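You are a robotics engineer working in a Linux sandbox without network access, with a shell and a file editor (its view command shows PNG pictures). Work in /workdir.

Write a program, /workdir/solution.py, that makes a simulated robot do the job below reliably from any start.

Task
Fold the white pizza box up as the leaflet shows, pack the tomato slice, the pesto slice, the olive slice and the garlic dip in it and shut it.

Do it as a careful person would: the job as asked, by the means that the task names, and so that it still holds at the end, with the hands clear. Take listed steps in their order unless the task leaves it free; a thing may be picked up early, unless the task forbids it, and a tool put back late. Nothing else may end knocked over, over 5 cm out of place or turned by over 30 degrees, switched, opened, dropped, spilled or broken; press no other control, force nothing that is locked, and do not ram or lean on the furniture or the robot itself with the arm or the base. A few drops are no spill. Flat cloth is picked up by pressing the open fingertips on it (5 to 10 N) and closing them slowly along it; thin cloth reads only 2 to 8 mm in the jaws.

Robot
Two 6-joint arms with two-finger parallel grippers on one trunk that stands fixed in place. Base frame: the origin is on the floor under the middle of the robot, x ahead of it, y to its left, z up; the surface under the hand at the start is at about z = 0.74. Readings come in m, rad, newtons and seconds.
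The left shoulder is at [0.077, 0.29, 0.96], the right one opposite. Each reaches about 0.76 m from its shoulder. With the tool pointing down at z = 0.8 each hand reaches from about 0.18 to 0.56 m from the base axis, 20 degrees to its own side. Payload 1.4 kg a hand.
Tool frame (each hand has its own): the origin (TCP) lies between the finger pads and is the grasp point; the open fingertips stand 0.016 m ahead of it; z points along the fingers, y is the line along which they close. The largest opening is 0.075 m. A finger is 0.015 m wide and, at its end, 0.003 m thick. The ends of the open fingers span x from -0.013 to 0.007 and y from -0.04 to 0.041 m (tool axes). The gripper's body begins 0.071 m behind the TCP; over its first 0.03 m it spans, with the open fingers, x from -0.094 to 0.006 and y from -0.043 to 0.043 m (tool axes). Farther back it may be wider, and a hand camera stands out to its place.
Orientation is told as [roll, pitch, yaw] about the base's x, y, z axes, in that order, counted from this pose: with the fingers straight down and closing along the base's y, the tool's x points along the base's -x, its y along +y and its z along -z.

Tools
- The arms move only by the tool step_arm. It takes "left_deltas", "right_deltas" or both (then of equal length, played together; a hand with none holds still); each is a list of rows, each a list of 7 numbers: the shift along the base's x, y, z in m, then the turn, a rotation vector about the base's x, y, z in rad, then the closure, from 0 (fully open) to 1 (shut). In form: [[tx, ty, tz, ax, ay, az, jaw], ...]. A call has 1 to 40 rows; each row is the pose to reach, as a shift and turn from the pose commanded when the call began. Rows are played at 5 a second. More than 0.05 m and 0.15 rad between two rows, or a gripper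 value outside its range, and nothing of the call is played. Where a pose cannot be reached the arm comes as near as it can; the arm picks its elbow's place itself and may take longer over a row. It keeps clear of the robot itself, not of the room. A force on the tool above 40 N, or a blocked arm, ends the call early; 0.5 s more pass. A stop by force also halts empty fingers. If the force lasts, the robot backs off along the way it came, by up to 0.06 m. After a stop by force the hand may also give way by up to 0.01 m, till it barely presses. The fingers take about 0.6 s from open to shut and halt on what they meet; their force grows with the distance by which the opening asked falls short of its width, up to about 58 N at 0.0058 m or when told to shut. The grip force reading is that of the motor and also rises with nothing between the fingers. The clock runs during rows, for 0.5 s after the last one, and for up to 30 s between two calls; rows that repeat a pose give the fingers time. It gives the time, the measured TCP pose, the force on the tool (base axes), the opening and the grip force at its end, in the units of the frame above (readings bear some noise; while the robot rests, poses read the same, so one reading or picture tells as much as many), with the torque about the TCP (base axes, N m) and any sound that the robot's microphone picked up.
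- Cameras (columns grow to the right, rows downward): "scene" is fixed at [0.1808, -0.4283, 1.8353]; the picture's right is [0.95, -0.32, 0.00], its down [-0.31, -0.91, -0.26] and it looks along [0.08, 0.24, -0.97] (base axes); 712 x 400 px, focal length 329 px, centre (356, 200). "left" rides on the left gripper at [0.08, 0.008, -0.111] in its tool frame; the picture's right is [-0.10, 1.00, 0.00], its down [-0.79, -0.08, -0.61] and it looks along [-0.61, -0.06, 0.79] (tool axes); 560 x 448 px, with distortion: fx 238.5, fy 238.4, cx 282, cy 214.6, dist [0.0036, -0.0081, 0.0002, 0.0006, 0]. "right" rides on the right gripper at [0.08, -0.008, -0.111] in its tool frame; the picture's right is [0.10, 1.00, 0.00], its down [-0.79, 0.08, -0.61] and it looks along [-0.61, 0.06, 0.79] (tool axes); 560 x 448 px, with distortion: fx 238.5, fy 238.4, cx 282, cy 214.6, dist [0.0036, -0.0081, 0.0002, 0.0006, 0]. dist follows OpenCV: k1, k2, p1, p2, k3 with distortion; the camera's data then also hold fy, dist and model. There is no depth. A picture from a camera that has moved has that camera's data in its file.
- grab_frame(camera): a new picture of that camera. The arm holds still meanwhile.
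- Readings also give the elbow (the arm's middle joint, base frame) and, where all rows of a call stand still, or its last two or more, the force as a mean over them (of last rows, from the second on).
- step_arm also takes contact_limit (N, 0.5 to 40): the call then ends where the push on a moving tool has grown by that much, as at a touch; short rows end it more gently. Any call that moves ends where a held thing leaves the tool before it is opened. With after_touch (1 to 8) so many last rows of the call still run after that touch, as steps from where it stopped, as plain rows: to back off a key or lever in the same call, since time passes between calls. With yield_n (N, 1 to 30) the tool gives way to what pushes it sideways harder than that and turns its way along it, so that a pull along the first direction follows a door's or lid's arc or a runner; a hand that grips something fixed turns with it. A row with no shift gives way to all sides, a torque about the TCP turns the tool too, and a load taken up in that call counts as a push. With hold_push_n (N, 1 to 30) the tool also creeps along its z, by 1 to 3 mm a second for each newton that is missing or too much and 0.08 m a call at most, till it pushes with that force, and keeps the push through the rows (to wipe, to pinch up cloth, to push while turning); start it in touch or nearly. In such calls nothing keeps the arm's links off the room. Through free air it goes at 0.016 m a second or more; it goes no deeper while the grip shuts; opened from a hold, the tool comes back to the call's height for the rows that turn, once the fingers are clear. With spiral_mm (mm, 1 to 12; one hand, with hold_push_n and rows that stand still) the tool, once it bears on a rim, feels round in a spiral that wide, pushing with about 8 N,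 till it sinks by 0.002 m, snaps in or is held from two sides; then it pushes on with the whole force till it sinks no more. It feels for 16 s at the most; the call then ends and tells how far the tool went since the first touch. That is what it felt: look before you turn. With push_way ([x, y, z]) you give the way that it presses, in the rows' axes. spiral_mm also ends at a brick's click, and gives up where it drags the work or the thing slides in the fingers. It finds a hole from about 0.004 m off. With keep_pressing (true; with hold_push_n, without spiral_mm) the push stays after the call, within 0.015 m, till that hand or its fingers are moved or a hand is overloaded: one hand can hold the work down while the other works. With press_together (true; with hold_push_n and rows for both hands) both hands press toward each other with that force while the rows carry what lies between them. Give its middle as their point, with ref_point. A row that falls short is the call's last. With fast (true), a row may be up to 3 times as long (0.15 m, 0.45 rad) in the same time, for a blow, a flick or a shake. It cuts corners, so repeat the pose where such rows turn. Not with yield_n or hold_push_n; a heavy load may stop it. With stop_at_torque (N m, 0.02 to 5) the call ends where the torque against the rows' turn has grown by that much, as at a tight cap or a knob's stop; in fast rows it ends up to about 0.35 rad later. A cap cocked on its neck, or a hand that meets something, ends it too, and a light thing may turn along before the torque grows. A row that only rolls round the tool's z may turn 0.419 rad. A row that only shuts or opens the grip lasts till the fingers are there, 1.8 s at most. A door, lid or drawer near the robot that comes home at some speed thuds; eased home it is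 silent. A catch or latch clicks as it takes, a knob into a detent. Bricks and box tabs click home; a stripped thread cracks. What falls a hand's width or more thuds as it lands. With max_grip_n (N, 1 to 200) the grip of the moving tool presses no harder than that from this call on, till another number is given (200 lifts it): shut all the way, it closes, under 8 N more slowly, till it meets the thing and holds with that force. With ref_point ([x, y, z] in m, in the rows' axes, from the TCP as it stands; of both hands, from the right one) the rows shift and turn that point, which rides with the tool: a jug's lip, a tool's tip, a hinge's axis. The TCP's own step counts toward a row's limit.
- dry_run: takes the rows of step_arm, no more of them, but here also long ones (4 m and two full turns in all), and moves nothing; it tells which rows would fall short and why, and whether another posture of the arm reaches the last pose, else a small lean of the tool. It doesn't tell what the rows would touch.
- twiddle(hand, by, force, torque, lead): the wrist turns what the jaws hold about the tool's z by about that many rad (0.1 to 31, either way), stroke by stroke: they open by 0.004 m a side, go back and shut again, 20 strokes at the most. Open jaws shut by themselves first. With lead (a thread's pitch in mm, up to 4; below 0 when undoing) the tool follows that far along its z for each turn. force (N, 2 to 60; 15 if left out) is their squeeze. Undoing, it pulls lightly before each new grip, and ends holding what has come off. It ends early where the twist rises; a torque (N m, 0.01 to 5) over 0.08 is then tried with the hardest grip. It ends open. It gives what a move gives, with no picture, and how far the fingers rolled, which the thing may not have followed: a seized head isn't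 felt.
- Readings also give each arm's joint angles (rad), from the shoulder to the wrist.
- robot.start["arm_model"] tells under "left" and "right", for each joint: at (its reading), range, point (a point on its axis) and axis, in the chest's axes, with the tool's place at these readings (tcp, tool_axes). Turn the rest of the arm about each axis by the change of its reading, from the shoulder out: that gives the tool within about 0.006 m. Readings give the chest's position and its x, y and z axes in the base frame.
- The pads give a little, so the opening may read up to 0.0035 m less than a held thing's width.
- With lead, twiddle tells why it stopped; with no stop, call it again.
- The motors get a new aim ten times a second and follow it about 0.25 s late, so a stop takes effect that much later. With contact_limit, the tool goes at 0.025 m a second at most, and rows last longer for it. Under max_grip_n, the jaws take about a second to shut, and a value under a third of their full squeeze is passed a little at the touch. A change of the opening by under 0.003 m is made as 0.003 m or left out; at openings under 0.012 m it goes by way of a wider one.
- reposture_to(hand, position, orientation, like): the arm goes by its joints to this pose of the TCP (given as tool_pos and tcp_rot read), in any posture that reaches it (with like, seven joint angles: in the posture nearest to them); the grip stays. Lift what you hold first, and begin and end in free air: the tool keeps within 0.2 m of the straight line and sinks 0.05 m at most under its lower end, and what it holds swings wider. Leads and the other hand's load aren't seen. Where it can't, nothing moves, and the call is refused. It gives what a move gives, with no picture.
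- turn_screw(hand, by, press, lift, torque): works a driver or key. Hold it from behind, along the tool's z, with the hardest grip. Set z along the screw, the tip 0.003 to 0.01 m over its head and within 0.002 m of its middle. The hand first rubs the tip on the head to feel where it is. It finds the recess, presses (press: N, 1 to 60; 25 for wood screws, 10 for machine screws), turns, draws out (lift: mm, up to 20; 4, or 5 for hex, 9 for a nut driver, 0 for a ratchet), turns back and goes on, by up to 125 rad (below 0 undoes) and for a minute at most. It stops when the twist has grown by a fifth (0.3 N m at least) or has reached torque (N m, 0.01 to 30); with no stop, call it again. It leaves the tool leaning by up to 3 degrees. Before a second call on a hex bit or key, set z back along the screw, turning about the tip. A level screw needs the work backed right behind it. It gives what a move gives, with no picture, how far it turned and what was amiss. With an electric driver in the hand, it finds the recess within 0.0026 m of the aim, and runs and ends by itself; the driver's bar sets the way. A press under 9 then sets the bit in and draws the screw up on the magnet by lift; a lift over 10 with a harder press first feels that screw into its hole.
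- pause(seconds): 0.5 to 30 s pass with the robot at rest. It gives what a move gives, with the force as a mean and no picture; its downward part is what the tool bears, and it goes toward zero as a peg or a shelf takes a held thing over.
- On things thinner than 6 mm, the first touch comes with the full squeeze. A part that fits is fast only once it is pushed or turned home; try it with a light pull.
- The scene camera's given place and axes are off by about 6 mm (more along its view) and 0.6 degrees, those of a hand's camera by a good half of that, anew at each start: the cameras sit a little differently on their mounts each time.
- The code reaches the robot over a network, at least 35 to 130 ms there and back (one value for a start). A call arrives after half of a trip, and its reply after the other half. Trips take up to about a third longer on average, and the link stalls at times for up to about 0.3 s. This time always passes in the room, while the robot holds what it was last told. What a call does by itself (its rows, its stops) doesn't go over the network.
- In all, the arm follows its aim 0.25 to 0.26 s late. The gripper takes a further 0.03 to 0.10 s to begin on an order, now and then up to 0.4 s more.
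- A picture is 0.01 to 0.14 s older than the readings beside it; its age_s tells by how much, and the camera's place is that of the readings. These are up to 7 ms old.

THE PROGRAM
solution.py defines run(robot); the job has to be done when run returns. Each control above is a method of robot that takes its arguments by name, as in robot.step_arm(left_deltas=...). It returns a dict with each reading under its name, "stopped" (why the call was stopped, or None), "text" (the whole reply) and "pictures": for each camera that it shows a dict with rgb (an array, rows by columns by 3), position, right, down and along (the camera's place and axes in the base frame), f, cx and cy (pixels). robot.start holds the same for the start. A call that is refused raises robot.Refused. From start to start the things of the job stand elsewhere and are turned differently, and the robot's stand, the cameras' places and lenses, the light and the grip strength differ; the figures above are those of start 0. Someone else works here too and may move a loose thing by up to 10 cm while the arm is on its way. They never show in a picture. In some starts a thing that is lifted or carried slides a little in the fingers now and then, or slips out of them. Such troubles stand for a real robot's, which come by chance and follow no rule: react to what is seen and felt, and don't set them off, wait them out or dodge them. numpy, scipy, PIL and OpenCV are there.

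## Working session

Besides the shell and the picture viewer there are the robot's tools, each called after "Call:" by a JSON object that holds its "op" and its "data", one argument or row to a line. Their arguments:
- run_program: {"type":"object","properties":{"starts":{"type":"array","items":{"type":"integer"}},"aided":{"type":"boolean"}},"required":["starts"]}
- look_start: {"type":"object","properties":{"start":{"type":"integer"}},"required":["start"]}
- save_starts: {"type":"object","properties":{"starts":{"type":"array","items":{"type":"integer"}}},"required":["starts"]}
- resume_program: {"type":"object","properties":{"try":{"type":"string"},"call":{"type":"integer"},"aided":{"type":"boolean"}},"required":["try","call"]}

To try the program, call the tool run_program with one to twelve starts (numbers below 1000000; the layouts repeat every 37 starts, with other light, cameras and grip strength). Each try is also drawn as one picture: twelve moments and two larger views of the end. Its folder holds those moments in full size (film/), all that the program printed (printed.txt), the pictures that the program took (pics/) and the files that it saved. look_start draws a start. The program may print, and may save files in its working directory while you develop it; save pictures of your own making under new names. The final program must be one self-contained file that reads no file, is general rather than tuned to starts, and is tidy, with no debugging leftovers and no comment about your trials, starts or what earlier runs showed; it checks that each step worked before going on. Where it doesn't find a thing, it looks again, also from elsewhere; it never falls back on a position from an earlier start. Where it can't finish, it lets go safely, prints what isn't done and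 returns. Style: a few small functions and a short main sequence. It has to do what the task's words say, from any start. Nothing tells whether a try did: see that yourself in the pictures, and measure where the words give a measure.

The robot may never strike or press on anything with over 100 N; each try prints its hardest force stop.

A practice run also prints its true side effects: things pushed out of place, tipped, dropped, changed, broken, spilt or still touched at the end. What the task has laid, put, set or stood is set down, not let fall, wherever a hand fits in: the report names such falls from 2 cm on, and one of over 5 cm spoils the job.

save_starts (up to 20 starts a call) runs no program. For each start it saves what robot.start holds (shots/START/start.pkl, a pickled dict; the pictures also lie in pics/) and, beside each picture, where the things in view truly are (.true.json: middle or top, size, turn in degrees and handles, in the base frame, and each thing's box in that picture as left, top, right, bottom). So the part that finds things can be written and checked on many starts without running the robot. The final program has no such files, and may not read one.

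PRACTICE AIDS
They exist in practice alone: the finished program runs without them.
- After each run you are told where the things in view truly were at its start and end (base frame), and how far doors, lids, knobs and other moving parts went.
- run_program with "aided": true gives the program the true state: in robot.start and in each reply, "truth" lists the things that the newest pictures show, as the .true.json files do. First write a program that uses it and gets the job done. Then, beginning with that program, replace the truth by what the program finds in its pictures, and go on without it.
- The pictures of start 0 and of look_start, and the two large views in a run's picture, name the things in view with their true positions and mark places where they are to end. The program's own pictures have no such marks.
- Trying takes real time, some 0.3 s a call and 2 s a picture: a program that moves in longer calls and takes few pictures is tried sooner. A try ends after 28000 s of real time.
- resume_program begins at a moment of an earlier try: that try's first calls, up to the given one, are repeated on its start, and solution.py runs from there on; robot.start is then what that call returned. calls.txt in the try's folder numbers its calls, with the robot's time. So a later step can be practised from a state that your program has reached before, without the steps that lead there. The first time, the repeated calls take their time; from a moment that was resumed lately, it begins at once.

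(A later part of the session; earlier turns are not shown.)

Call:
{"op": "run_program", "data": {
  "starts": [3000,3001,3002,3003,3004,3005,3006,3007,3008,3009,3010,3011]
}}

```text
start 3000: the program ran to its end; ended at 1467 s after 578 calls; force stops 1, the hardest at 40 N; side effects: none; picture: runs/112_start3000/film.png
truly, at the start (base frame, m): white pizza box middle [0.371, -0.167, 0.741], turned 173.0 degrees; tomato slice middle [0.384, 0.117, 0.749], turned 44.0 degrees; white pizza box inside top [0.371, -0.169, 0.743], turned 173.0 degrees; pesto slice middle [0.499, 0.233, 0.749], turned 179.0 degrees; olive slice middle [0.355, 0.332, 0.749], turned -27.0 degrees; garlic dip middle [0.623, 0.24, 0.751], turned -133.0 degrees; white pizza box front wall middle [0.386, -0.045, 0.741], turned to -0.0 degrees (shut 90.0, open 0.0); white pizza box right front ear middle [0.268, -0.032, 0.741], turned to -0.0 degrees (shut 90.0, open 0.0); white pizza box wall top middle [0.389, -0.015, 0.741], turned to -0.0 degrees (shut 90.0, open 0.0); white pizza box right side middle [0.254, -0.153, 0.741], turned to -0.0 degrees (shut 90.0, open 0.0); white pizza box inner wall middle [0.393, 0.014, 0.741], turned to -0.0 degrees (shut 90.0, open 0.0); white pizza box left front ear middle [0.503, -0.059, 0.741], turned to -0.0 degrees (shut 90.0, open 0.0); white pizza box left side middle [0.489, -0.181, 0.741], turned to 0.0 degrees (shut 90.0, open 0.0); white pizza box right back ear middle [0.24, -0.275, 0.741], turned to 0.0 degrees (shut 90.0, open 0.0); white pizza box back wall middle [0.357, -0.29, 0.741], turned to -0.0 degrees (shut 90.0, open 0.0); white pizza box left back ear middle [0.474, -0.303, 0.741], turned to 0.0 degrees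 (shut 90.0, open 0.0)
truly, at the end (base frame, m): white pizza box middle [0.383, -0.09, 0.741], turned -179.0 degrees; tomato slice middle [0.438, -0.12, 0.752], turned 1.0 degrees; white pizza box inside top [0.383, -0.092, 0.743], turned -179.0 degrees; pesto slice middle [0.33, -0.115, 0.752], turned -179.0 degrees; olive slice middle [0.382, -0.073, 0.752], turned -179.0 degrees; garlic dip middle [0.381, -0.16, 0.754], turned 179.0 degrees; white pizza box right back ear middle [0.322, -0.184, 0.768], turned to 89.9 degrees (shut 90.0, open 0.0); white pizza box back wall middle [0.384, -0.188, 0.768], turned to 87.6 degrees (shut 90.0, open 0.0); white pizza box left back ear middle [0.447, -0.183, 0.768], turned to 90.0 degrees (shut 90.0, open 0.0); white pizza box right lid wing middle [0.296, -0.094, 0.775], turned to 89.1 degrees (shut 90.0, open 0.0); white pizza box lid middle [0.383, -0.097, 0.796], turned to 91.6 degrees (shut 90.0, open 0.0); white pizza box right side middle [0.292, -0.091, 0.768], turned to 89.5 degrees (shut 90.0, open 0.0); white pizza box wall top middle [0.383, 0.003, 0.795], turned to 87.9 degrees (shut 90.0, open 0.0); white pizza box right front ear middle [0.32, 0.002, 0.768], turned to 89.6 degrees (shut 90.0, open 0.0); white pizza box front wall middle [0.383, 0.007, 0.768], turned to 89.5 degrees (shut 90.0, open 0.0); white pizza box inner wall middle [0.383, -0.001, 0.769], turned to 91.4 degrees (shut 90.0, open 0.0)
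truly, parts that move: white pizza box front wall turns from 90 (shut) to 0 (open) degrees: -0 at the start, -0.1 to 90.6 on the way, 89.5 at the end; white pizza box right front ear turns from 90 (shut) to 0 (open) degrees: -0 at the start, -16.3 to 146.6 on the way, 89.6 at the end; white pizza box wall top turns from 90 (shut) to 0 (open) degrees: -0 at the start, -0 to 89.1 on the way, 87.9 at the end; white pizza box right side turns from 90 (shut) to 0 (open) degrees: -0 at the start, -0 to 143.6 on the way, 89.5 at the end; white pizza box inner wall turns from 90 (shut) to 0 (open) degrees: -0 at the start, -0.1 to 124.5 on the way, 91.4 at the end; white pizza box left front ear turns from 90 (shut) to 0 (open) degrees: -0 at the start, -5.2 to 146.5 on the way, 89.6 at the end; white pizza box left side turns from 90 (shut) to 0 (open) degrees: 0 at the start, 0 to 138.1 on the way, 89.5 at the end; white pizza box right back ear turns from 90 (shut) to 0 (open) degrees: 0 at the start, -16.6 to 153.7 on the way, 89.9 at the end

start 3001: the program ran to its end; ended at 1739 s after 676 calls; force stops 3, the hardest at 46 N; side effects: none; picture: runs/112_start3001/film.png
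truly, at the start (base frame, m): white pizza box middle [0.393, -0.185, 0.741], turned -149.0 degrees; tomato slice middle [0.492, 0.042, 0.749], turned -101.0 degrees; white pizza box inside top [0.394, -0.187, 0.743], turned -149.0 degrees; pesto slice middle [0.406, 0.303, 0.749], turned -42.0 degrees; olive slice middle [0.609, 0.149, 0.749], turned -101.0 degrees; garlic dip middle [0.36, 0.176, 0.751], turned 168.0 degrees; white pizza box front wall middle [0.33, -0.079, 0.741], turned to -0.0 degrees (shut 90.0, open 0.0); white pizza box right front ear middle [0.229, -0.14, 0.741], turned to -0.0 degrees (shut 90.0, open 0.0); white pizza box wall top middle [0.315, -0.054, 0.741], turned to -0.0 degrees (shut 90.0, open 0.0); white pizza box right side middle [0.291, -0.246, 0.741], turned to 0.0 degrees (shut 90.0, open 0.0); white pizza box inner wall middle [0.3, -0.028, 0.741], turned to 0.0 degrees (shut 90.0, open 0.0); white pizza box left front ear middle [0.432, -0.02, 0.741], turned to -0.0 degrees (shut 90.0, open 0.0); white pizza box left side middle [0.495, -0.125, 0.741], turned to 0.0 degrees (shut 90.0, open 0.0); white pizza box back wall middle [0.456, -0.292, 0.741], turned to -0.0 degrees (shut 90.0, open 0.0); white pizza box right back ear middle [0.354, -0.351, 0.741], turned to 0.0 degrees (shut 90.0, open 0.0); white pizza box left back ear middle [0.557, -0.231, 0.741], turned to 0.0 degrees (shut 90.0, open 0.0)
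truly, at the end (base frame, m): white pizza box middle [0.392, -0.094, 0.741], turned -179.0 degrees; tomato slice middle [0.449, -0.12, 0.752], turned -179.0 degrees; white pizza box inside top [0.392, -0.096, 0.743], turned -179.0 degrees; pesto slice middle [0.34, -0.122, 0.752], turned -178.0 degrees; olive slice middle [0.392, -0.078, 0.752], turned -179.0 degrees; garlic dip middle [0.394, -0.164, 0.754], turned 123.0 degrees; white pizza box right back ear middle [0.331, -0.189, 0.768], turned to 89.5 degrees (shut 90.0, open 0.0); white pizza box back wall middle [0.394, -0.192, 0.768], turned to 87.5 degrees (shut 90.0, open 0.0); white pizza box left back ear middle [0.456, -0.187, 0.768], turned to 89.6 degrees (shut 90.0, open 0.0); white pizza box right lid wing middle [0.306, -0.099, 0.775], turned to 92.0 degrees (shut 90.0, open 0.0); white pizza box lid middle [0.392, -0.101, 0.796], turned to 91.3 degrees (shut 90.0, open 0.0); white pizza box right side middle [0.3, -0.096, 0.768], turned to 89.5 degrees (shut 90.0, open 0.0); white pizza box wall top middle [0.391, -0.001, 0.795], turned to 87.7 degrees (shut 90.0, open 0.0); white pizza box right front ear middle [0.328, -0.002, 0.768], turned to 89.6 degrees (shut 90.0, open 0.0); white pizza box front wall middle [0.391, 0.003, 0.768], turned to 89.5 degrees (shut 90.0, open 0.0); white pizza box inner wall middle [0.391, -0.005, 0.769], turned to 91.5 degrees (shut 90.0, open 0.0)
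truly, parts that move: white pizza box front wall turns from 90 (shut) to 0 (open) degrees: -0 at the start, -0.1 to 90.5 on the way, 89.5 at the end; white pizza box right front ear turns from 90 (shut) to 0 (open) degrees: -0 at the start, -27.8 to 144.5 on the way, 89.6 at the end; white pizza box wall top turns from 90 (shut) to 0 (open) degrees: -0 at the start, -0.1 to 89.8 on the way, 87.7 at the end; white pizza box right side turns from 90 (shut) to 0 (open) degrees: 0 at the start, 0 to 148.2 on the way, 89.5 at the end; white pizza box inner wall turns from 90 (shut) to 0 (open) degrees: 0 at the start, 0 to 121.6 on the way, 91.5 at the end; white pizza box left front ear turns from 90 (shut) to 0 (open) degrees: -0 at the start, -11.7 to 152.1 on the way, 89.6 at the end; white pizza box left side turns from 90 (shut) to 0 (open) degrees: 0 at the start, 0 to 141.7 on the way, 89.5 at the end; white pizza box back wall turns from 90 (shut) to 0 (open) degrees: -0 at the start, -0.3 to 87.5 on the way, 87.5 at the end

start 3002: the program ran to its end; ended at 1722 s after 652 calls; force stops 0; side effects: none; picture: runs/112_start3002/film.png
truly, at the start (base frame, m): white pizza box middle [0.479, -0.048, 0.741], turned 172.0 degrees; tomato slice middle [0.455, 0.277, 0.749], turned 131.0 degrees; white pizza box inside top [0.479, -0.049, 0.743], turned 172.0 degrees; pesto slice middle [0.382, 0.406, 0.749], turned 118.0 degrees; olive slice middle [0.624, 0.31, 0.749], turned 163.0 degrees; garlic dip middle [0.567, 0.19, 0.751], turned -88.0 degrees; white pizza box right side middle [0.362, -0.03, 0.741], turned to 0.0 degrees (shut 90.0, open 0.0); white pizza box right front ear middle [0.38, 0.091, 0.741], turned to -0.0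 degrees (shut 90.0, open 0.0); white pizza box right back ear middle [0.344, -0.152, 0.741], turned to 0.0 degrees (shut 90.0, open 0.0); white pizza box front wall middle [0.497, 0.074, 0.741], turned to -0.0 degrees (shut 90.0, open 0.0); white pizza box back wall middle [0.461, -0.17, 0.741], turned to -0.0 degrees (shut 90.0, open 0.0); white pizza box wall top middle [0.501, 0.104, 0.741], turned to -0.0 degrees (shut 90.0, open 0.0); white pizza box inner wall middle [0.505, 0.133, 0.741], turned to -0.0 degrees (shut 90.0, open 0.0); white pizza box right lid wing middle [0.337, -0.274, 0.741], turned to 0.0 degrees (shut 90.0, open 0.0); white pizza box lid middle [0.444, -0.286, 0.741], turned to 0.0 degrees (shut 90.0, open 0.0); white pizza box left side middle [0.596, -0.065, 0.741], turned to 0.0 degrees (shut 90.0, open 0.0)
truly, at the end (base frame, m): white pizza box middle [0.385, -0.089, 0.741], turned -177.0 degrees; tomato slice middle [0.445, -0.111, 0.752], turned 3.0 degrees; white pizza box inside top [0.385, -0.091, 0.743], turned -177.0 degrees; pesto slice middle [0.332, -0.121, 0.752], turned 4.0 degrees; olive slice middle [0.385, -0.067, 0.752], turned 3.0 degrees; garlic dip middle [0.388, -0.159, 0.754], turned -132.0 degrees; white pizza box right back ear middle [0.327, -0.185, 0.768], turned to 89.5 degrees (shut 90.0, open 0.0); white pizza box back wall middle [0.39, -0.186, 0.768], turned to 87.6 degrees (shut 90.0, open 0.0); white pizza box left back ear middle [0.452, -0.179, 0.768], turned to 89.5 degrees (shut 90.0, open 0.0); white pizza box right lid wing middle [0.299, -0.096, 0.774], turned to 91.1 degrees (shut 90.0, open 0.0); white pizza box lid middle [0.386, -0.096, 0.794], turned to 92.4 degrees (shut 90.0, open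 0.0); white pizza box right side middle [0.294, -0.093, 0.768], turned to 89.5 degrees (shut 90.0, open 0.0); white pizza box wall top middle [0.381, 0.005, 0.794], turned to 92.0 degrees (shut 90.0, open 0.0); white pizza box right front ear middle [0.319, 0.002, 0.768], turned to 89.6 degrees (shut 90.0, open 0.0); white pizza box front wall middle [0.381, 0.008, 0.768], turned to 89.5 degrees (shut 90.0, open 0.0); white pizza box inner wall middle [0.381, 0.001, 0.768], turned to 87.3 degrees (shut 90.0, open 0.0)
truly, parts that move: white pizza box right side turns from 90 (shut) to 0 (open) degrees: 0 at the start, 0 to 144.9 on the way, 89.5 at the end; white pizza box right front ear turns from 90 (shut) to 0 (open) degrees: -0 at the start, -19.5 to 143.2 on the way, 89.6 at the end; white pizza box right back ear turns from 90 (shut) to 0 (open) degrees: 0 at the start, -19.8 to 154.3 on the way, 89.5 at the end; white pizza box front wall turns from 90 (shut) to 0 (open) degrees: -0 at the start, -0.2 to 90.5 on the way, 89.5 at the end; white pizza box back wall turns from 90 (shut) to 0 (open) degrees: -0 at the start, -0.1 to 87.6 on the way, 87.6 at the end; white pizza box wall top turns from 90 (shut) to 0 (open) degrees: -0 at the start, -0.1 to 93.1 on the way, 92 at the end; white pizza box inner wall turns from 90 (shut) to 0 (open) degrees: -0 at the start, -0.1 to 109.7 on the way, 87.3 at the end; white pizza box right lid wing turns from 90 (shut) to 0 (open) degrees: 0 at the start, 0 to 152.9 on the way, 91.1 at the end

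start 3003: the program ran to its end; ended at 1488 s after 596 calls; force stops 0; side effects: none; picture: runs/112_start3003/film.png
truly, at the start (base frame, m): white pizza box middle [0.388, -0.128, 0.741], turned -154.0 degrees; tomato slice middle [0.269, 0.141, 0.749], turned -174.0 degrees; white pizza box inside top [0.388, -0.129, 0.743], turned -154.0 degrees; pesto slice middle [0.26, 0.364, 0.749], turned -144.0 degrees; olive slice middle [0.568, 0.151, 0.749], turned -164.0 degrees; garlic dip middle [0.41, 0.23, 0.751], turned 164.0 degrees; white pizza box right front ear middle [0.228, -0.068, 0.741], turned to -0.0 degrees (shut 90.0, open 0.0); white pizza box front wall middle [0.334, -0.017, 0.741], turned to -0.0 degrees (shut 90.0, open 0.0); white pizza box wall top middle [0.322, 0.01, 0.741], turned to -0.0 degrees (shut 90.0, open 0.0); white pizza box inner wall middle [0.309, 0.037, 0.741], turned to -0.0 degrees (shut 90.0, open 0.0); white pizza box right side middle [0.281, -0.179, 0.741], turned to 0.0 degrees (shut 90.0, open 0.0); white pizza box left front ear middle [0.441, 0.034, 0.741], turned to -0.0 degrees (shut 90.0, open 0.0); white pizza box left side middle [0.494, -0.077, 0.741], turned to 0.0 degrees (shut 90.0, open 0.0); white pizza box right back ear middle [0.334, -0.289, 0.741], turned to 0.0 degrees (shut 90.0, open 0.0); white pizza box back wall middle [0.441, -0.239, 0.741], turned to -0.0 degrees (shut 90.0, open 0.0); white pizza box left back ear middle [0.547, -0.187, 0.741], turned to 0.0 degrees (shut 90.0, open 0.0)
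truly, at the end (base frame, m): white pizza box middle [0.376, -0.079, 0.741], turned -178.0 degrees; tomato slice middle [0.43, -0.103, 0.752], turned -177.0 degrees; white pizza box inside top [0.376, -0.081, 0.743], turned -178.0 degrees; pesto slice middle [0.322, -0.11, 0.752], turned -177.0 degrees; olive slice middle [0.373, -0.055, 0.752], turned -177.0 degrees; garlic dip middle [0.378, -0.149, 0.754], turned 119.0 degrees; white pizza box right back ear middle [0.317, -0.175, 0.768], turned to 89.5 degrees (shut 90.0, open 0.0); white pizza box back wall middle [0.38, -0.177, 0.768], turned to 87.6 degrees (shut 90.0, open 0.0); white pizza box left back ear middle [0.442, -0.17, 0.768], turned to 89.7 degrees (shut 90.0, open 0.0); white pizza box lid middle [0.376, -0.086, 0.796], turned to 91.5 degrees (shut 90.0, open 0.0); white pizza box right lid wing middle [0.289, -0.085, 0.775], turned to 88.5 degrees (shut 90.0, open 0.0); white pizza box right side middle [0.285, -0.082, 0.768], turned to 89.5 degrees (shut 90.0, open 0.0); white pizza box wall top middle [0.373, 0.014, 0.795], turned to 88.4 degrees (shut 90.0, open 0.0); white pizza box right front ear middle [0.311, 0.012, 0.768], turned to 89.6 degrees (shut 90.0, open 0.0); white pizza box front wall middle [0.373, 0.018, 0.768], turned to 89.5 degrees (shut 90.0, open 0.0); white pizza box inner wall middle [0.373, 0.011, 0.769], turned to 90.9 degrees (shut 90.0, open 0.0)
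truly, parts that move: white pizza box right front ear turns from 90 (shut) to 0 (open) degrees: -0 at the start, -12.2 to 145.1 on the way, 89.6 at the end; white pizza box front wall turns from 90 (shut) to 0 (open) degrees: -0 at the start, -0.1 to 90.6 on the way, 89.5 at the end; white pizza box wall top turns from 90 (shut) to 0 (open) degrees: -0 at the start, -0.1 to 90 on the way, 88.4 at the end; white pizza box inner wall turns from 90 (shut) to 0 (open) degrees: -0 at the start, -0 to 123.6 on the way, 90.9 at the end; white pizza box right side turns from 90 (shut) to 0 (open) degrees: 0 at the start, 0 to 141.9 on the way, 89.5 at the end; white pizza box left front ear turns from 90 (shut) to 0 (open) degrees: -0 at the start, -9.1 to 146 on the way, 89.6 at the end; white pizza box left side turns from 90 (shut) to 0 (open) degrees: 0 at the start, 0 to 139.1 on the way, 89.5 at the end; white pizza box right back ear turns from 90 (shut) to 0 (open) degrees: 0 at the start, -12.4 to 149.5 on the way, 89.5 at the end

start 3004: the program ran to its end; ended at 1620 s after 620 calls; force stops 1, the hardest at 40 N; side effects: none; picture: runs/112_start3004/film.png
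truly, at the start (base frame, m): white pizza box middle [0.476, -0.342, 0.741], turned 174.0 degrees; tomato slice middle [0.375, 0.003, 0.749], turned -10.0 degrees; white pizza box inside top [0.476, -0.344, 0.743], turned 174.0 degrees; pesto slice middle [0.335, 0.165, 0.749], turned 8.0 degrees; olive slice middle [0.501, -0.019, 0.749], turned -14.0 degrees; garlic dip middle [0.255, -0.034, 0.751], turned 45.0 degrees; white pizza box right side middle [0.359, -0.33, 0.741], turned to 0.0 degrees (shut 90.0, open 0.0); white pizza box right front ear middle [0.371, -0.208, 0.741], turned to -0.0 degrees (shut 90.0, open 0.0); white pizza box right back ear middle [0.347, -0.452, 0.741], turned to 0.0 degrees (shut 90.0, open 0.0); white pizza box front wall middle [0.488, -0.219, 0.741], turned to -0.0 degrees (shut 90.0, open 0.0); white pizza box wall top middle [0.491, -0.19, 0.741], turned to -0.0 degrees (shut 90.0, open 0.0); white pizza box inner wall middle [0.494, -0.16, 0.741], turned to -0.0 degrees (shut 90.0, open 0.0); white pizza box back wall middle [0.464, -0.465, 0.741], turned to -0.0 degrees (shut 90.0, open 0.0); white pizza box right lid wing middle [0.345, -0.575, 0.741], turned to 0.0 degrees (shut 90.0, open 0.0); white pizza box left side middle [0.594, -0.354, 0.741], turned to 0.0 degrees (shut 90.0, open 0.0); white pizza box left front ear middle [0.606, -0.232, 0.741], turned to -0.0 degrees (shut 90.0, open 0.0)
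truly, at the end (base frame, m): white pizza box middle [0.382, -0.091, 0.741], turned -178.0 degrees; tomato slice middle [0.435, -0.115, 0.752], turned 2.0 degrees; white pizza box inside top [0.382, -0.093, 0.743], turned -178.0 degrees; pesto slice middle [0.331, -0.121, 0.752], turned 3.0 degrees; olive slice middle [0.381, -0.069, 0.752], turned 2.0 degrees; garlic dip middle [0.384, -0.158, 0.754], turned 29.0 degrees; white pizza box right back ear middle [0.323, -0.187, 0.768], turned to 89.7 degrees (shut 90.0, open 0.0); white pizza box back wall middle [0.385, -0.189, 0.768], turned to 87.6 degrees (shut 90.0, open 0.0); white pizza box left back ear middle [0.448, -0.182, 0.768], turned to 89.7 degrees (shut 90.0, open 0.0); white pizza box right lid wing middle [0.294, -0.098, 0.775], turned to 88.8 degrees (shut 90.0, open 0.0); white pizza box lid middle [0.382, -0.098, 0.796], turned to 91.7 degrees (shut 90.0, open 0.0); white pizza box right side middle [0.29, -0.095, 0.768], turned to 89.5 degrees (shut 90.0, open 0.0); white pizza box wall top middle [0.378, 0.002, 0.795], turned to 88.2 degrees (shut 90.0, open 0.0); white pizza box right front ear middle [0.316, 0.0, 0.768], turned to 89.6 degrees (shut 90.0, open 0.0); white pizza box front wall middle [0.378, 0.006, 0.768], turned to 89.5 degrees (shut 90.0, open 0.0); white pizza box inner wall middle [0.378, -0.001, 0.769], turned to 91.1 degrees (shut 90.0, open 0.0)
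truly, parts that move: white pizza box right side turns from 90 (shut) to 0 (open) degrees: 0 at the start, 0 to 145.7 on the way, 89.5 at the end; white pizza box right front ear turns from 90 (shut) to 0 (open) degrees: -0 at the start, -21.2 to 145 on the way, 89.6 at the end; white pizza box right back ear turns from 90 (shut) to 0 (open) degrees: 0 at the start, -21.5 to 152.7 on the way, 89.7 at the end; white pizza box front wall turns from 90 (shut) to 0 (open) degrees: -0 at the start, -0.2 to 90.6 on the way, 89.5 at the end; white pizza box wall top turns from 90 (shut) to 0 (open) degrees: -0 at the start, -0 to 89.7 on the way, 88.2 at the end; white pizza box inner wall turns from 90 (shut) to 0 (open) degrees: -0 at the start, -0 to 123.3 on the way, 91.1 at the end; white pizza box back wall turns from 90 (shut) to 0 (open) degrees: -0 at the start, -0.4 to 87.6 on the way, 87.6 at the end; white pizza box right lid wing turns from 90 (shut) to 0 (open) degrees: 0 at the start, 0 to 150 on the way, 88.8 at the end

start 3005: the program ran to its end; ended at 1440 s after 552 calls; force stops 1, the hardest at 40 N; side effects: none; picture: runs/112_start3005/film.png
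truly, at the start (base frame, m): white pizza box middle [0.399, -0.154, 0.741], turned -171.0 degrees; tomato slice middle [0.366, 0.359, 0.749], turned 42.0 degrees; white pizza box inside top [0.399, -0.156, 0.743], turned -171.0 degrees; pesto slice middle [0.314, 0.171, 0.749], turned 22.0 degrees; olive slice middle [0.558, 0.223, 0.749], turned 63.0 degrees; garlic dip middle [0.426, 0.245, 0.751], turned -50.0 degrees; white pizza box right front ear middle [0.263, -0.052, 0.741], turned to -0.0 degrees (shut 90.0, open 0.0); white pizza box front wall middle [0.38, -0.032, 0.741], turned to -0.0 degrees (shut 90.0, open 0.0); white pizza box wall top middle [0.375, -0.003, 0.741], turned to -0.0 degrees (shut 90.0, open 0.0); white pizza box inner wall middle [0.371, 0.026, 0.741], turned to -0.0 degrees (shut 90.0, open 0.0); white pizza box right side middle [0.282, -0.173, 0.741], turned to 0.0 degrees (shut 90.0, open 0.0); white pizza box left front ear middle [0.497, -0.015, 0.741], turned to -0.0 degrees (shut 90.0, open 0.0); white pizza box right back ear middle [0.302, -0.294, 0.741], turned to 0.0 degrees (shut 90.0, open 0.0); white pizza box left side middle [0.516, -0.136, 0.741], turned to 0.0 degrees (shut 90.0, open 0.0); white pizza box back wall middle [0.418, -0.276, 0.741], turned to -0.0 degrees (shut 90.0, open 0.0); white pizza box left back ear middle [0.535, -0.257, 0.741], turned to 0.0 degrees (shut 90.0, open 0.0)
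truly, at the end (base frame, m): white pizza box middle [0.379, -0.097, 0.741], turned -179.0 degrees; tomato slice middle [0.434, -0.121, 0.752], turned 2.0 degrees; white pizza box inside top [0.379, -0.098, 0.743], turned -179.0 degrees; pesto slice middle [0.324, -0.124, 0.752], turned 2.0 degrees; olive slice middle [0.379, -0.077, 0.752], turned 2.0 degrees; garlic dip middle [0.379, -0.166, 0.754], turned -78.0 degrees; white pizza box right back ear middle [0.319, -0.191, 0.768], turned to 90.0 degrees (shut 90.0, open 0.0); white pizza box back wall middle [0.381, -0.194, 0.768], turned to 87.6 degrees (shut 90.0, open 0.0); white pizza box left back ear middle [0.444, -0.189, 0.768], turned to 90.0 degrees (shut 90.0, open 0.0); white pizza box right lid wing middle [0.292, -0.102, 0.775], turned to 89.3 degrees (shut 90.0, open 0.0); white pizza box lid middle [0.379, -0.104, 0.796], turned to 91.5 degrees (shut 90.0, open 0.0); white pizza box right side middle [0.288, -0.099, 0.768], turned to 89.5 degrees (shut 90.0, open 0.0); white pizza box wall top middle [0.377, -0.003, 0.795], turned to 87.2 degrees (shut 90.0, open 0.0); white pizza box right front ear middle [0.315, -0.005, 0.768], turned to 89.6 degrees (shut 90.0, open 0.0); white pizza box front wall middle [0.377, 0.0, 0.768], turned to 89.5 degrees (shut 90.0, open 0.0); white pizza box inner wall middle [0.377, -0.007, 0.769], turned to 92.0 degrees (shut 90.0, open 0.0)
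truly, parts that move: white pizza box right front ear turns from 90 (shut) to 0 (open) degrees: -0 at the start, -27.9 to 147.4 on the way, 89.6 at the end; white pizza box front wall turns from 90 (shut) to 0 (open) degrees: -0 at the start, -0.1 to 90.6 on the way, 89.5 at the end; white pizza box wall top turns from 90 (shut) to 0 (open) degrees: -0 at the start, -0.1 to 88.8 on the way, 87.2 at the end; white pizza box inner wall turns from 90 (shut) to 0 (open) degrees: -0 at the start, -0.1 to 124.4 on the way, 92 at the end; white pizza box right side turns from 90 (shut) to 0 (open) degrees: 0 at the start, 0 to 146.6 on the way, 89.5 at the end; white pizza box left front ear turns from 90 (shut) to 0 (open) degrees: -0 at the start, -11.5 to 151.5 on the way, 89.6 at the end; white pizza box right back ear turns from 90 (shut) to 0 (open) degrees: 0 at the start, -27.9 to 154.7 on the way, 90 at the end; white pizza box left side turns from 90 (shut) to 0 (open) degrees: 0 at the start, 0 to 141.6 on the way, 89.5 at the end

start 3006: the program ran to its end; ended at 1725 s after 701 calls; force stops 2, the hardest at 40 N; side effects: none; picture: runs/112_start3006/film.png
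truly, at the start (base frame, m): white pizza box middle [0.445, -0.194, 0.741], turned 156.0 degrees; tomato slice middle [0.347, 0.036, 0.749], turned 90.0 degrees; white pizza box inside top [0.444, -0.196, 0.743], turned 156.0 degrees; pesto slice middle [0.417, 0.245, 0.749], turned 101.0 degrees; olive slice middle [0.659, 0.149, 0.749], turned -147.0 degrees; garlic dip middle [0.519, 0.081, 0.751], turned -103.0 degrees; white pizza box right side middle [0.337, -0.147, 0.741], turned to 0.0 degrees (shut 90.0, open 0.0); white pizza box right front ear middle [0.386, -0.035, 0.741], turned to -0.0 degrees (shut 90.0, open 0.0); white pizza box right back ear middle [0.288, -0.259, 0.741], turned to 0.0 degrees (shut 90.0, open 0.0); white pizza box front wall middle [0.495, -0.081, 0.741], turned to -0.0 degrees (shut 90.0, open 0.0); white pizza box wall top middle [0.507, -0.054, 0.741], turned to -0.0 degrees (shut 90.0, open 0.0); white pizza box back wall middle [0.395, -0.307, 0.741], turned to -0.0 degrees (shut 90.0, open 0.0); white pizza box inner wall middle [0.518, -0.027, 0.741], turned to 0.0 degrees (shut 90.0, open 0.0); white pizza box right lid wing middle [0.248, -0.375, 0.741], turned to 0.0 degrees (shut 90.0, open 0.0); white pizza box left side middle [0.553, -0.242, 0.741], turned to 0.0 degrees (shut 90.0, open 0.0); white pizza box left front ear middle [0.602, -0.13, 0.741], turned to -0.0 degrees (shut 90.0, open 0.0)
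truly, at the end (base frame, m): white pizza box middle [0.387, -0.092, 0.741], turned -177.0 degrees; tomato slice middle [0.441, -0.115, 0.752], turned 3.0 degrees; white pizza box inside top [0.387, -0.093, 0.743], turned -177.0 degrees; pesto slice middle [0.333, -0.123, 0.752], turned 3.0 degrees; olive slice middle [0.387, -0.07, 0.752], turned -177.0 degrees; garlic dip middle [0.39, -0.161, 0.754], turned -145.0 degrees; white pizza box right back ear middle [0.33, -0.188, 0.768], turned to 89.8 degrees (shut 90.0, open 0.0); white pizza box back wall middle [0.392, -0.189, 0.768], turned to 87.6 degrees (shut 90.0, open 0.0); white pizza box left back ear middle [0.454, -0.181, 0.768], turned to 89.9 degrees (shut 90.0, open 0.0); white pizza box right lid wing middle [0.3, -0.1, 0.775], turned to 88.1 degrees (shut 90.0, open 0.0); white pizza box right side middle [0.295, -0.097, 0.768], turned to 89.6 degrees (shut 90.0, open 0.0); white pizza box lid middle [0.387, -0.099, 0.796], turned to 91.4 degrees (shut 90.0, open 0.0); white pizza box wall top middle [0.382, 0.002, 0.794], turned to 92.9 degrees (shut 90.0, open 0.0); white pizza box right front ear middle [0.32, -0.002, 0.768], turned to 89.6 degrees (shut 90.0, open 0.0); white pizza box front wall middle [0.382, 0.005, 0.768], turned to 89.5 degrees (shut 90.0, open 0.0); white pizza box inner wall middle [0.382, -0.002, 0.768], turned to 86.3 degrees (shut 90.0, open 0.0)
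truly, parts that move: white pizza box right side turns from 90 (shut) to 0 (open) degrees: 0 at the start, 0 to 148.1 on the way, 89.6 at the end; white pizza box right front ear turns from 90 (shut) to 0 (open) degrees: -0 at the start, -27.8 to 147.2 on the way, 89.6 at the end; white pizza box right back ear turns from 90 (shut) to 0 (open) degrees: 0 at the start, -27.8 to 155.1 on the way, 89.8 at the end; white pizza box front wall turns from 90 (shut) to 0 (open) degrees: -0 at the start, -0.2 to 90.5 on the way, 89.5 at the end; white pizza box wall top turns from 90 (shut) to 0 (open) degrees: -0 at the start, -0 to 96.8 on the way, 92.9 at the end; white pizza box back wall turns from 90 (shut) to 0 (open) degrees: -0 at the start, -0.4 to 87.6 on the way, 87.6 at the end; white pizza box inner wall turns from 90 (shut) to 0 (open) degrees: 0 at the start, 0 to 109.9 on the way, 86.3 at the end; white pizza box right lid wing turns from 90 (shut) to 0 (open) degrees: 0 at the start, 0 to 150.3 on the way, 88.1 at the end

start 3007: the program ran to its end; ended at 1666 s after 635 calls; force stops 5, the hardest at 40 N; side effects: none; picture: runs/112_start3007/film.png
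truly, at the start (base frame, m): white pizza box middle [0.449, -0.251, 0.741], turned 169.0 degrees; tomato slice middle [0.435, 0.062, 0.749], turned 157.0 degrees; white pizza box inside top [0.448, -0.252, 0.743], turned 169.0 degrees; pesto slice middle [0.339, 0.167, 0.749], turned 177.0 degrees; olive slice middle [0.532, 0.21, 0.749], turned 94.0 degrees; garlic dip middle [0.247, -0.073, 0.751], turned -59.0 degrees; white pizza box right side middle [0.333, -0.228, 0.741], turned to 0.0 degrees (shut 90.0, open 0.0); white pizza box right front ear middle [0.357, -0.108, 0.741], turned to -0.0 degrees (shut 90.0, open 0.0); white pizza box right back ear middle [0.309, -0.348, 0.741], turned to 0.0 degrees (shut 90.0, open 0.0); white pizza box front wall middle [0.473, -0.13, 0.741], turned to -0.0 degrees (shut 90.0, open 0.0); white pizza box wall top middle [0.478, -0.1, 0.741], turned to -0.0 degrees (shut 90.0, open 0.0); white pizza box inner wall middle [0.484, -0.072, 0.741], turned to -0.0 degrees (shut 90.0, open 0.0); white pizza box back wall middle [0.425, -0.372, 0.741], turned to -0.0 degrees (shut 90.0, open 0.0); white pizza box left side middle [0.565, -0.273, 0.741], turned to 0.0 degrees (shut 90.0, open 0.0); white pizza box right lid wing middle [0.296, -0.47, 0.741], turned to 0.0 degrees (shut 90.0, open 0.0); white pizza box left front ear middle [0.588, -0.153, 0.741], turned to -0.0 degrees (shut 90.0, open 0.0)
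truly, at the end (base frame, m): white pizza box middle [0.385, -0.099, 0.741], turned 180.0 degrees; tomato slice middle [0.439, -0.125, 0.752], turned -180.0 degrees; white pizza box inside top [0.385, -0.1, 0.743], turned 180.0 degrees; pesto slice middle [0.33, -0.121, 0.752], turned 180.0 degrees; olive slice middle [0.384, -0.077, 0.752], turned 0.0 degrees; garlic dip middle [0.382, -0.168, 0.754], turned -16.0 degrees; white pizza box right back ear middle [0.322, -0.192, 0.768], turned to 89.8 degrees (shut 90.0, open 0.0); white pizza box back wall middle [0.384, -0.196, 0.768], turned to 87.7 degrees (shut 90.0, open 0.0); white pizza box left back ear middle [0.446, -0.192, 0.768], turned to 90.7 degrees (shut 90.0, open 0.0); white pizza box lid middle [0.385, -0.106, 0.796], turned to 91.5 degrees (shut 90.0, open 0.0); white pizza box right lid wing middle [0.297, -0.101, 0.775], turned to 88.3 degrees (shut 90.0, open 0.0); white pizza box right side middle [0.293, -0.098, 0.768], turned to 89.5 degrees (shut 90.0, open 0.0); white pizza box wall top middle [0.386, -0.005, 0.795], turned to 84.8 degrees (shut 90.0, open 0.0); white pizza box right front ear middle [0.323, -0.005, 0.768], turned to 89.6 degrees (shut 90.0, open 0.0); white pizza box front wall middle [0.386, -0.002, 0.768], turned to 89.5 degrees (shut 90.0, open 0.0); white pizza box inner wall middle [0.385, -0.009, 0.769], turned to 94.4 degrees (shut 90.0, open 0.0)
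truly, parts that move: white pizza box right side turns from 90 (shut) to 0 (open) degrees: 0 at the start, 0 to 148.2 on the way, 89.5 at the end; white pizza box right front ear turns from 90 (shut) to 0 (open) degrees: -0 at the start, -27.8 to 148.3 on the way, 89.6 at the end; white pizza box right back ear turns from 90 (shut) to 0 (open) degrees: 0 at the start, -28.2 to 151 on the way, 89.8 at the end; white pizza box front wall turns from 90 (shut) to 0 (open) degrees: -0 at the start, -0.1 to 90.6 on the way, 89.5 at the end; white pizza box wall top turns from 90 (shut) to 0 (open) degrees: -0 at the start, -0.1 to 86 on the way, 84.8 at the end; white pizza box inner wall turns from 90 (shut) to 0 (open) degrees: -0 at the start, -0.1 to 125.4 on the way, 94.4 at the end; white pizza box back wall turns from 90 (shut) to 0 (open) degrees: -0 at the start, -0.4 to 87.7 on the way, 87.7 at the end; white pizza box left side turns from 90 (shut) to 0 (open) degrees: 0 at the start, 0 to 139.4 on the way, 89.5 at the end

start 3008: the program ran to its end; ended at 1647 s after 627 calls; force stops 0; side effects: none; picture: runs/112_start3008/film.png
truly, at the start (base frame, m): white pizza box middle [0.489, -0.209, 0.741], turned -178.0 degrees; tomato slice middle [0.404, 0.312, 0.749], turned 76.0 degrees; white pizza box inside top [0.489, -0.211, 0.743], turned -178.0 degrees; pesto slice middle [0.407, 0.156, 0.749], turned -32.0 degrees; olive slice middle [0.286, -0.09, 0.749], turned -174.0 degrees; garlic dip middle [0.585, 0.104, 0.751], turned -164.0 degrees; white pizza box right front ear middle [0.366, -0.092, 0.741], turned to -0.0 degrees (shut 90.0, open 0.0); white pizza box right side middle [0.371, -0.214, 0.741], turned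 to 0.0 degrees (shut 90.0, open 0.0); white pizza box front wall middle [0.484, -0.086, 0.741], turned to -0.0 degrees (shut 90.0, open 0.0); white pizza box wall top middle [0.483, -0.056, 0.741], turned to -0.0 degrees (shut 90.0, open 0.0); white pizza box inner wall middle [0.482, -0.027, 0.741], turned to -0.0 degrees (shut 90.0, open 0.0); white pizza box right back ear middle [0.376, -0.337, 0.741], turned to 0.0 degrees (shut 90.0, open 0.0); white pizza box back wall middle [0.494, -0.333, 0.741], turned to -0.0 degrees (shut 90.0, open 0.0); white pizza box left front ear middle [0.602, -0.082, 0.741], turned to -0.0 degrees (shut 90.0, open 0.0); white pizza box left side middle [0.607, -0.205, 0.741], turned to 0.0 degrees (shut 90.0, open 0.0); white pizza box right lid wing middle [0.391, -0.458, 0.741], turned to 0.0 degrees (shut 90.0, open 0.0)
truly, at the end (base frame, m): white pizza box middle [0.399, -0.084, 0.741], turned -177.0 degrees; tomato slice middle [0.456, -0.107, 0.752], turned 3.0 degrees; white pizza box inside top [0.399, -0.086, 0.743], turned -177.0 degrees; pesto slice middle [0.345, -0.114, 0.752], turned 3.0 degrees; olive slice middle [0.399, -0.064, 0.752], turned -177.0 degrees; garlic dip middle [0.404, -0.153, 0.754], turned 152.0 degrees; white pizza box right back ear middle [0.341, -0.18, 0.768], turned to 90.0 degrees (shut 90.0, open 0.0); white pizza box back wall middle [0.404, -0.182, 0.768], turned to 87.6 degrees (shut 90.0, open 0.0); white pizza box left back ear middle [0.466, -0.174, 0.768], turned to 90.0 degrees (shut 90.0, open 0.0); white pizza box right lid wing middle [0.312, -0.092, 0.776], turned to 88.2 degrees (shut 90.0, open 0.0); white pizza box lid middle [0.399, -0.091, 0.796], turned to 91.2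 degrees (shut 90.0, open 0.0); white pizza box right side middle [0.307, -0.089, 0.768], turned to 89.5 degrees (shut 90.0, open 0.0); white pizza box wall top middle [0.394, 0.009, 0.795], turned to 87.7 degrees (shut 90.0, open 0.0); white pizza box right front ear middle [0.332, 0.006, 0.768], turned to 89.6 degrees (shut 90.0, open 0.0); white pizza box front wall middle [0.394, 0.013, 0.768], turned to 89.5 degrees (shut 90.0, open 0.0); white pizza box inner wall middle [0.395, 0.006, 0.769], turned to 91.5 degrees (shut 90.0, open 0.0)
truly, parts that move: white pizza box right front ear turns from 90 (shut) to 0 (open) degrees: -0 at the start, -10 to 143.9 on the way, 89.6 at the end; white pizza box right side turns from 90 (shut) to 0 (open) degrees: 0 at the start, 0 to 140.9 on the way, 89.5 at the end; white pizza box front wall turns from 90 (shut) to 0 (open) degrees: -0 at the start, -0.1 to 90.6 on the way, 89.5 at the end; white pizza box wall top turns from 90 (shut) to 0 (open) degrees: -0 at the start, -0 to 89.8 on the way, 87.7 at the end; white pizza box inner wall turns from 90 (shut) to 0 (open) degrees: -0 at the start, -0 to 124.9 on the way, 91.5 at the end; white pizza box right back ear turns from 90 (shut) to 0 (open) degrees: 0 at the start, -10.3 to 155 on the way, 90 at the end; white pizza box back wall turns from 90 (shut) to 0 (open) degrees: -0 at the start, -0.3 to 87.6 on the way, 87.6 at the end; white pizza box left front ear turns from 90 (shut) to 0 (open) degrees: -0 at the start, -7 to 148.5 on the way, 89.6 at the end

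start 3009: the program ran to its end; ended at 1569 s after 587 calls; force stops 2, the hardest at 40 N; side effects: none; picture: runs/112_start3009/film.png
truly, at the start (base frame, m): white pizza box middle [0.491, -0.165, 0.741], turned 173.0 degrees; tomato slice middle [0.349, 0.11, 0.749], turned 122.0 degrees; white pizza box inside top [0.491, -0.167, 0.743], turned 173.0 degrees; pesto slice middle [0.313, 0.307, 0.749], turned 21.0 degrees; olive slice middle [0.508, 0.21, 0.749], turned 3.0 degrees; garlic dip middle [0.507, 0.346, 0.751], turned 65.0 degrees; white pizza box right front ear middle [0.388, -0.03, 0.741], turned to -0.0 degrees (shut 90.0, open 0.0); white pizza box right side middle [0.374, -0.152, 0.741], turned to 0.0 degrees (shut 90.0, open 0.0); white pizza box front wall middle [0.506, -0.043, 0.741], turned to -0.0 degrees (shut 90.0, open 0.0); white pizza box wall top middle [0.509, -0.013, 0.741], turned to -0.0 degrees (shut 90.0, open 0.0); white pizza box right back ear middle [0.36, -0.273, 0.741], turned to 0.0 degrees (shut 90.0, open 0.0); white pizza box inner wall middle [0.512, 0.016, 0.741], turned to -0.0 degrees (shut 90.0, open 0.0); white pizza box back wall middle [0.477, -0.288, 0.741], turned to -0.0 degrees (shut 90.0, open 0.0); white pizza box left front ear middle [0.623, -0.057, 0.741], turned to -0.0 degrees (shut 90.0, open 0.0); white pizza box left side middle [0.609, -0.179, 0.741], turned to 0.0 degrees (shut 90.0, open 0.0); white pizza box right lid wing middle [0.356, -0.396, 0.741], turned to 0.0 degrees (shut 90.0, open 0.0)
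truly, at the end (base frame, m): white pizza box middle [0.391, -0.096, 0.741], turned -179.0 degrees; tomato slice middle [0.448, -0.119, 0.752], turned 2.0 degrees; white pizza box inside top [0.391, -0.097, 0.743], turned -179.0 degrees; pesto slice middle [0.337, -0.123, 0.752], turned 0.0 degrees; olive slice middle [0.39, -0.072, 0.752], turned 2.0 degrees; garlic dip middle [0.393, -0.164, 0.754], turned 29.0 degrees; white pizza box right back ear middle [0.331, -0.19, 0.768], turned to 90.0 degrees (shut 90.0, open 0.0); white pizza box back wall middle [0.394, -0.192, 0.768], turned to 90.4 degrees (shut 90.0, open 0.0); white pizza box left back ear middle [0.456, -0.187, 0.768], turned to 90.0 degrees (shut 90.0, open 0.0); white pizza box right lid wing middle [0.304, -0.1, 0.77], turned to 88.0 degrees (shut 90.0, open 0.0); white pizza box right side middle [0.3, -0.098, 0.768], turned to 89.5 degrees (shut 90.0, open 0.0); white pizza box lid middle [0.392, -0.1, 0.791], turned to 91.6 degrees (shut 90.0, open 0.0); white pizza box wall top middle [0.389, -0.002, 0.795], turned to 90.4 degrees (shut 90.0, open 0.0); white pizza box right front ear middle [0.327, -0.004, 0.768], turned to 89.6 degrees (shut 90.0, open 0.0); white pizza box front wall middle [0.389, 0.001, 0.768], turned to 89.5 degrees (shut 90.0, open 0.0); white pizza box inner wall middle [0.389, -0.006, 0.768], turned to 88.8 degrees (shut 90.0, open 0.0)
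truly, parts that move: white pizza box right front ear turns from 90 (shut) to 0 (open) degrees: -0 at the start, -20.4 to 141.9 on the way, 89.6 at the end; white pizza box right side turns from 90 (shut) to 0 (open) degrees: 0 at the start, 0 to 145.4 on the way, 89.5 at the end; white pizza box front wall turns from 90 (shut) to 0 (open) degrees: -0 at the start, -0.1 to 90.6 on the way, 89.5 at the end; white pizza box wall top turns from 90 (shut) to 0 (open) degrees: -0 at the start, -0 to 91.8 on the way, 90.4 at the end; white pizza box right back ear turns from 90 (shut) to 0 (open) degrees: 0 at the start, -20.7 to 152.8 on the way, 90 at the end; white pizza box inner wall turns from 90 (shut) to 0 (open) degrees: -0 at the start, -0 to 124.5 on the way, 88.8 at the end; white pizza box back wall turns from 90 (shut) to 0 (open) degrees: -0 at the start, -0.1 to 90.4 on the way, 90.4 at the end; white pizza box left front ear turns from 90 (shut) to 0 (open) degrees: -0 at the start, -13.2 to 151.8 on the way, 89.6 at the end

start 3010: the program ran to its end; ended at 1627 s after 644 calls; force stops 0; side effects: none; picture: runs/112_start3010/film.png
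truly, at the start (base frame, m): white pizza box middle [0.474, -0.077, 0.741], turned 159.0 degrees; tomato slice middle [0.337, 0.147, 0.749], turned -81.0 degrees; white pizza box inside top [0.473, -0.079, 0.743], turned 159.0 degrees; pesto slice middle [0.378, 0.3, 0.749], turned -5.0 degrees; olive slice middle [0.679, 0.194, 0.749], turned 92.0 degrees; garlic dip middle [0.564, 0.331, 0.751], turned 96.0 degrees; white pizza box right side middle [0.364, -0.034, 0.741], turned to 0.0 degrees (shut 90.0, open 0.0); white pizza box right back ear middle [0.319, -0.148, 0.741], turned to 0.0 degrees (shut 90.0, open 0.0); white pizza box right front ear middle [0.408, 0.08, 0.741], turned to -0.0 degrees (shut 90.0, open 0.0); white pizza box back wall middle [0.429, -0.192, 0.741], turned to -0.0 degrees (shut 90.0, open 0.0); white pizza box right lid wing middle [0.284, -0.266, 0.741], turned to 0.0 degrees (shut 90.0, open 0.0); white pizza box front wall middle [0.519, 0.038, 0.741], turned to -0.0 degrees (shut 90.0, open 0.0); white pizza box lid middle [0.386, -0.302, 0.741], turned to 0.0 degrees (shut 90.0, open 0.0); white pizza box wall top middle [0.529, 0.066, 0.741], turned to -0.0 degrees (shut 90.0, open 0.0); white pizza box inner wall middle [0.54, 0.093, 0.741], turned to -0.0 degrees (shut 90.0, open 0.0); white pizza box left side middle [0.584, -0.12, 0.741], turned to 0.0 degrees (shut 90.0, open 0.0)
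truly, at the end (base frame, m): white pizza box middle [0.396, -0.091, 0.741], turned -178.0 degrees; tomato slice middle [0.453, -0.114, 0.752], turned -178.0 degrees; white pizza box inside top [0.396, -0.093, 0.743], turned -178.0 degrees; pesto slice middle [0.34, -0.118, 0.752], turned 2.0 degrees; olive slice middle [0.395, -0.069, 0.752], turned 2.0 degrees; garlic dip middle [0.397, -0.161, 0.754], turned 66.0 degrees; white pizza box right back ear middle [0.337, -0.186, 0.768], turned to 89.7 degrees (shut 90.0, open 0.0); white pizza box back wall middle [0.399, -0.189, 0.768], turned to 87.6 degrees (shut 90.0, open 0.0); white pizza box left back ear middle [0.461, -0.182, 0.768], turned to 89.8 degrees (shut 90.0, open 0.0); white pizza box right lid wing middle [0.308, -0.097, 0.775], turned to 88.2 degrees (shut 90.0, open 0.0); white pizza box lid middle [0.396, -0.098, 0.796], turned to 91.7 degrees (shut 90.0, open 0.0); white pizza box right side middle [0.304, -0.094, 0.768], turned to 89.6 degrees (shut 90.0, open 0.0); white pizza box wall top middle [0.393, 0.003, 0.794], turned to 93.0 degrees (shut 90.0, open 0.0); white pizza box right front ear middle [0.33, 0.0, 0.768], turned to 89.6 degrees (shut 90.0, open 0.0); white pizza box front wall middle [0.393, 0.006, 0.768], turned to 89.5 degrees (shut 90.0, open 0.0); white pizza box inner wall middle [0.393, -0.001, 0.768], turned to 86.2 degrees (shut 90.0, open 0.0)
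truly, parts that move: white pizza box right side turns from 90 (shut) to 0 (open) degrees: 0 at the start, 0 to 145 on the way, 89.6 at the end; white pizza box right back ear turns from 90 (shut) to 0 (open) degrees: 0 at the start, -20.1 to 151.5 on the way, 89.7 at the end; white pizza box right front ear turns from 90 (shut) to 0 (open) degrees: -0 at the start, -19.8 to 147.1 on the way, 89.6 at the end; white pizza box back wall turns from 90 (shut) to 0 (open) degrees: -0 at the start, -0.5 to 87.6 on the way, 87.6 at the end; white pizza box right lid wing turns from 90 (shut) to 0 (open) degrees: 0 at the start, 0 to 148.9 on the way, 88.2 at the end; white pizza box front wall turns from 90 (shut) to 0 (open) degrees: -0 at the start, -0.1 to 90.5 on the way, 89.5 at the end; white pizza box lid turns from 90 (shut) to 0 (open) degrees: 0 at the start, -1.6 to 91.9 on the way, 91.7 at the end; white pizza box wall top turns from 90 (shut) to 0 (open) degrees: -0 at the start, -0.1 to 96.5 on the way, 93 at the end

start 3011: the program ran to its end; ended at 1829 s after 711 calls; force stops 0; side effects: none; picture: runs/112_start3011/film.png
truly, at the start (base frame, m): white pizza box middle [0.434, -0.385, 0.741], turned 175.0 degrees; tomato slice middle [0.358, 0.06, 0.749], turned -32.0 degrees; white pizza box inside top [0.433, -0.386, 0.743], turned 175.0 degrees; pesto slice middle [0.589, -0.084, 0.749], turned -131.0 degrees; olive slice middle [0.629, 0.153, 0.749], turned -18.0 degrees; garlic dip middle [0.379, -0.059, 0.751], turned 125.0 degrees; white pizza box right front ear middle [0.328, -0.252, 0.741], turned to -0.0 degrees (shut 90.0, open 0.0); white pizza box right side middle [0.316, -0.374, 0.741], turned to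 0.0 degrees (shut 90.0, open 0.0); white pizza box front wall middle [0.445, -0.262, 0.741], turned to -0.0 degrees (shut 90.0, open 0.0); white pizza box wall top middle [0.448, -0.232, 0.741], turned to -0.0 degrees (shut 90.0, open 0.0); white pizza box inner wall middle [0.451, -0.203, 0.741], turned to -0.0 degrees (shut 90.0, open 0.0); white pizza box right back ear middle [0.304, -0.496, 0.741], turned to 0.0 degrees (shut 90.0, open 0.0); white pizza box left front ear middle [0.563, -0.274, 0.741], turned to -0.0 degrees (shut 90.0, open 0.0); white pizza box left side middle [0.551, -0.396, 0.741], turned to 0.0 degrees (shut 90.0, open 0.0); white pizza box back wall middle [0.422, -0.507, 0.741], turned to -0.0 degrees (shut 90.0, open 0.0); white pizza box left back ear middle [0.539, -0.518, 0.741], turned to 0.0 degrees (shut 90.0, open 0.0)
truly, at the end (base frame, m): white pizza box middle [0.377, -0.097, 0.741], turned -180.0 degrees; tomato slice middle [0.434, -0.122, 0.752], turned 1.0 degrees; white pizza box inside top [0.377, -0.099, 0.743], turned -180.0 degrees; pesto slice middle [0.324, -0.124, 0.752], turned -179.0 degrees; olive slice middle [0.376, -0.076, 0.752], turned -180.0 degrees; garlic dip middle [0.38, -0.164, 0.754], turned 77.0 degrees; white pizza box right back ear middle [0.315, -0.19, 0.768], turned to 90.6 degrees (shut 90.0, open 0.0); white pizza box back wall middle [0.378, -0.193, 0.768], turned to 90.4 degrees (shut 90.0, open 0.0); white pizza box left back ear middle [0.44, -0.189, 0.768], turned to 90.9 degrees (shut 90.0, open 0.0); white pizza box right lid wing middle [0.29, -0.099, 0.77], turned to 88.1 degrees (shut 90.0, open 0.0); white pizza box lid middle [0.377, -0.102, 0.791], turned to 91.6 degrees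 (shut 90.0, open 0.0); white pizza box right side middle [0.285, -0.098, 0.768], turned to 89.5 degrees (shut 90.0, open 0.0); white pizza box wall top middle [0.377, -0.004, 0.795], turned to 86.5 degrees (shut 90.0, open 0.0); white pizza box right front ear middle [0.314, -0.004, 0.768], turned to 89.6 degrees (shut 90.0, open 0.0); white pizza box front wall middle [0.377, 0.0, 0.768], turned to 89.5 degrees (shut 90.0, open 0.0); white pizza box inner wall middle [0.377, -0.007, 0.769], turned to 92.7 degrees (shut 90.0, open 0.0)
truly, parts that move: white pizza box right front ear turns from 90 (shut) to 0 (open) degrees: -0 at the start, -20.4 to 145.1 on the way, 89.6 at the end; white pizza box right side turns from 90 (shut) to 0 (open) degrees: 0 at the start, 0 to 145.2 on the way, 89.5 at the end; white pizza box front wall turns from 90 (shut) to 0 (open) degrees: -0 at the start, -0.1 to 90.6 on the way, 89.5 at the end; white pizza box wall top turns from 90 (shut) to 0 (open) degrees: -0 at the start, -0.1 to 88.4 on the way, 86.5 at the end; white pizza box inner wall turns from 90 (shut) to 0 (open) degrees: -0 at the start, -0.1 to 131 on the way, 92.7 at the end; white pizza box right back ear turns from 90 (shut) to 0 (open) degrees: 0 at the start, -20.7 to 151.9 on the way, 90.6 at the end; white pizza box left front ear turns from 90 (shut) to 0 (open) degrees: -0 at the start, -16.7 to 151 on the way, 89.6 at the end; white pizza box left side turns from 90 (shut) to 0 (open) degrees: 0 at the start, 0 to 143.7 on the way, 89.5 at the end
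```

```bash
cd /workdir; for r in runs/112_*; do echo "$r: $(cat $r/printed.txt | cut -c1-200 | head -3)"; done; ls runs/112_start3000/film; python3 - <<'EOF'
import cv2,glob
print(cv2.imread('runs/112_start3000/film.png').shape)
for p in sorted(glob.glob('runs/112_start3000/film/*'))[-3:]: print(p,cv2.imread(p).shape)
EOF
```

```text
runs/112_start3000: 
runs/112_start3001: 
runs/112_start3002: 
runs/112_start3003: 
runs/112_start3004: 
runs/112_start3005: 
runs/112_start3006: 
runs/112_start3007: 
runs/112_start3008: 
runs/112_start3009: 
runs/112_start3010: 
runs/112_start3011: 
00_0s.png
01_42s.png
02_79s.png
03_158s.png
04_230s.png
05_324s.png
06_458s.png
07_662s.png
08_867s.png
09_1081s.png
10_1270s.png
11_1467s.png
(1000, 1280, 3)
runs/112_start3000/film/09_1081s.png (400, 640, 3)
runs/112_start3000/film/10_1270s.png (400, 640, 3)
runs/112_start3000/film/11_1467s.png (400, 640, 3)
```

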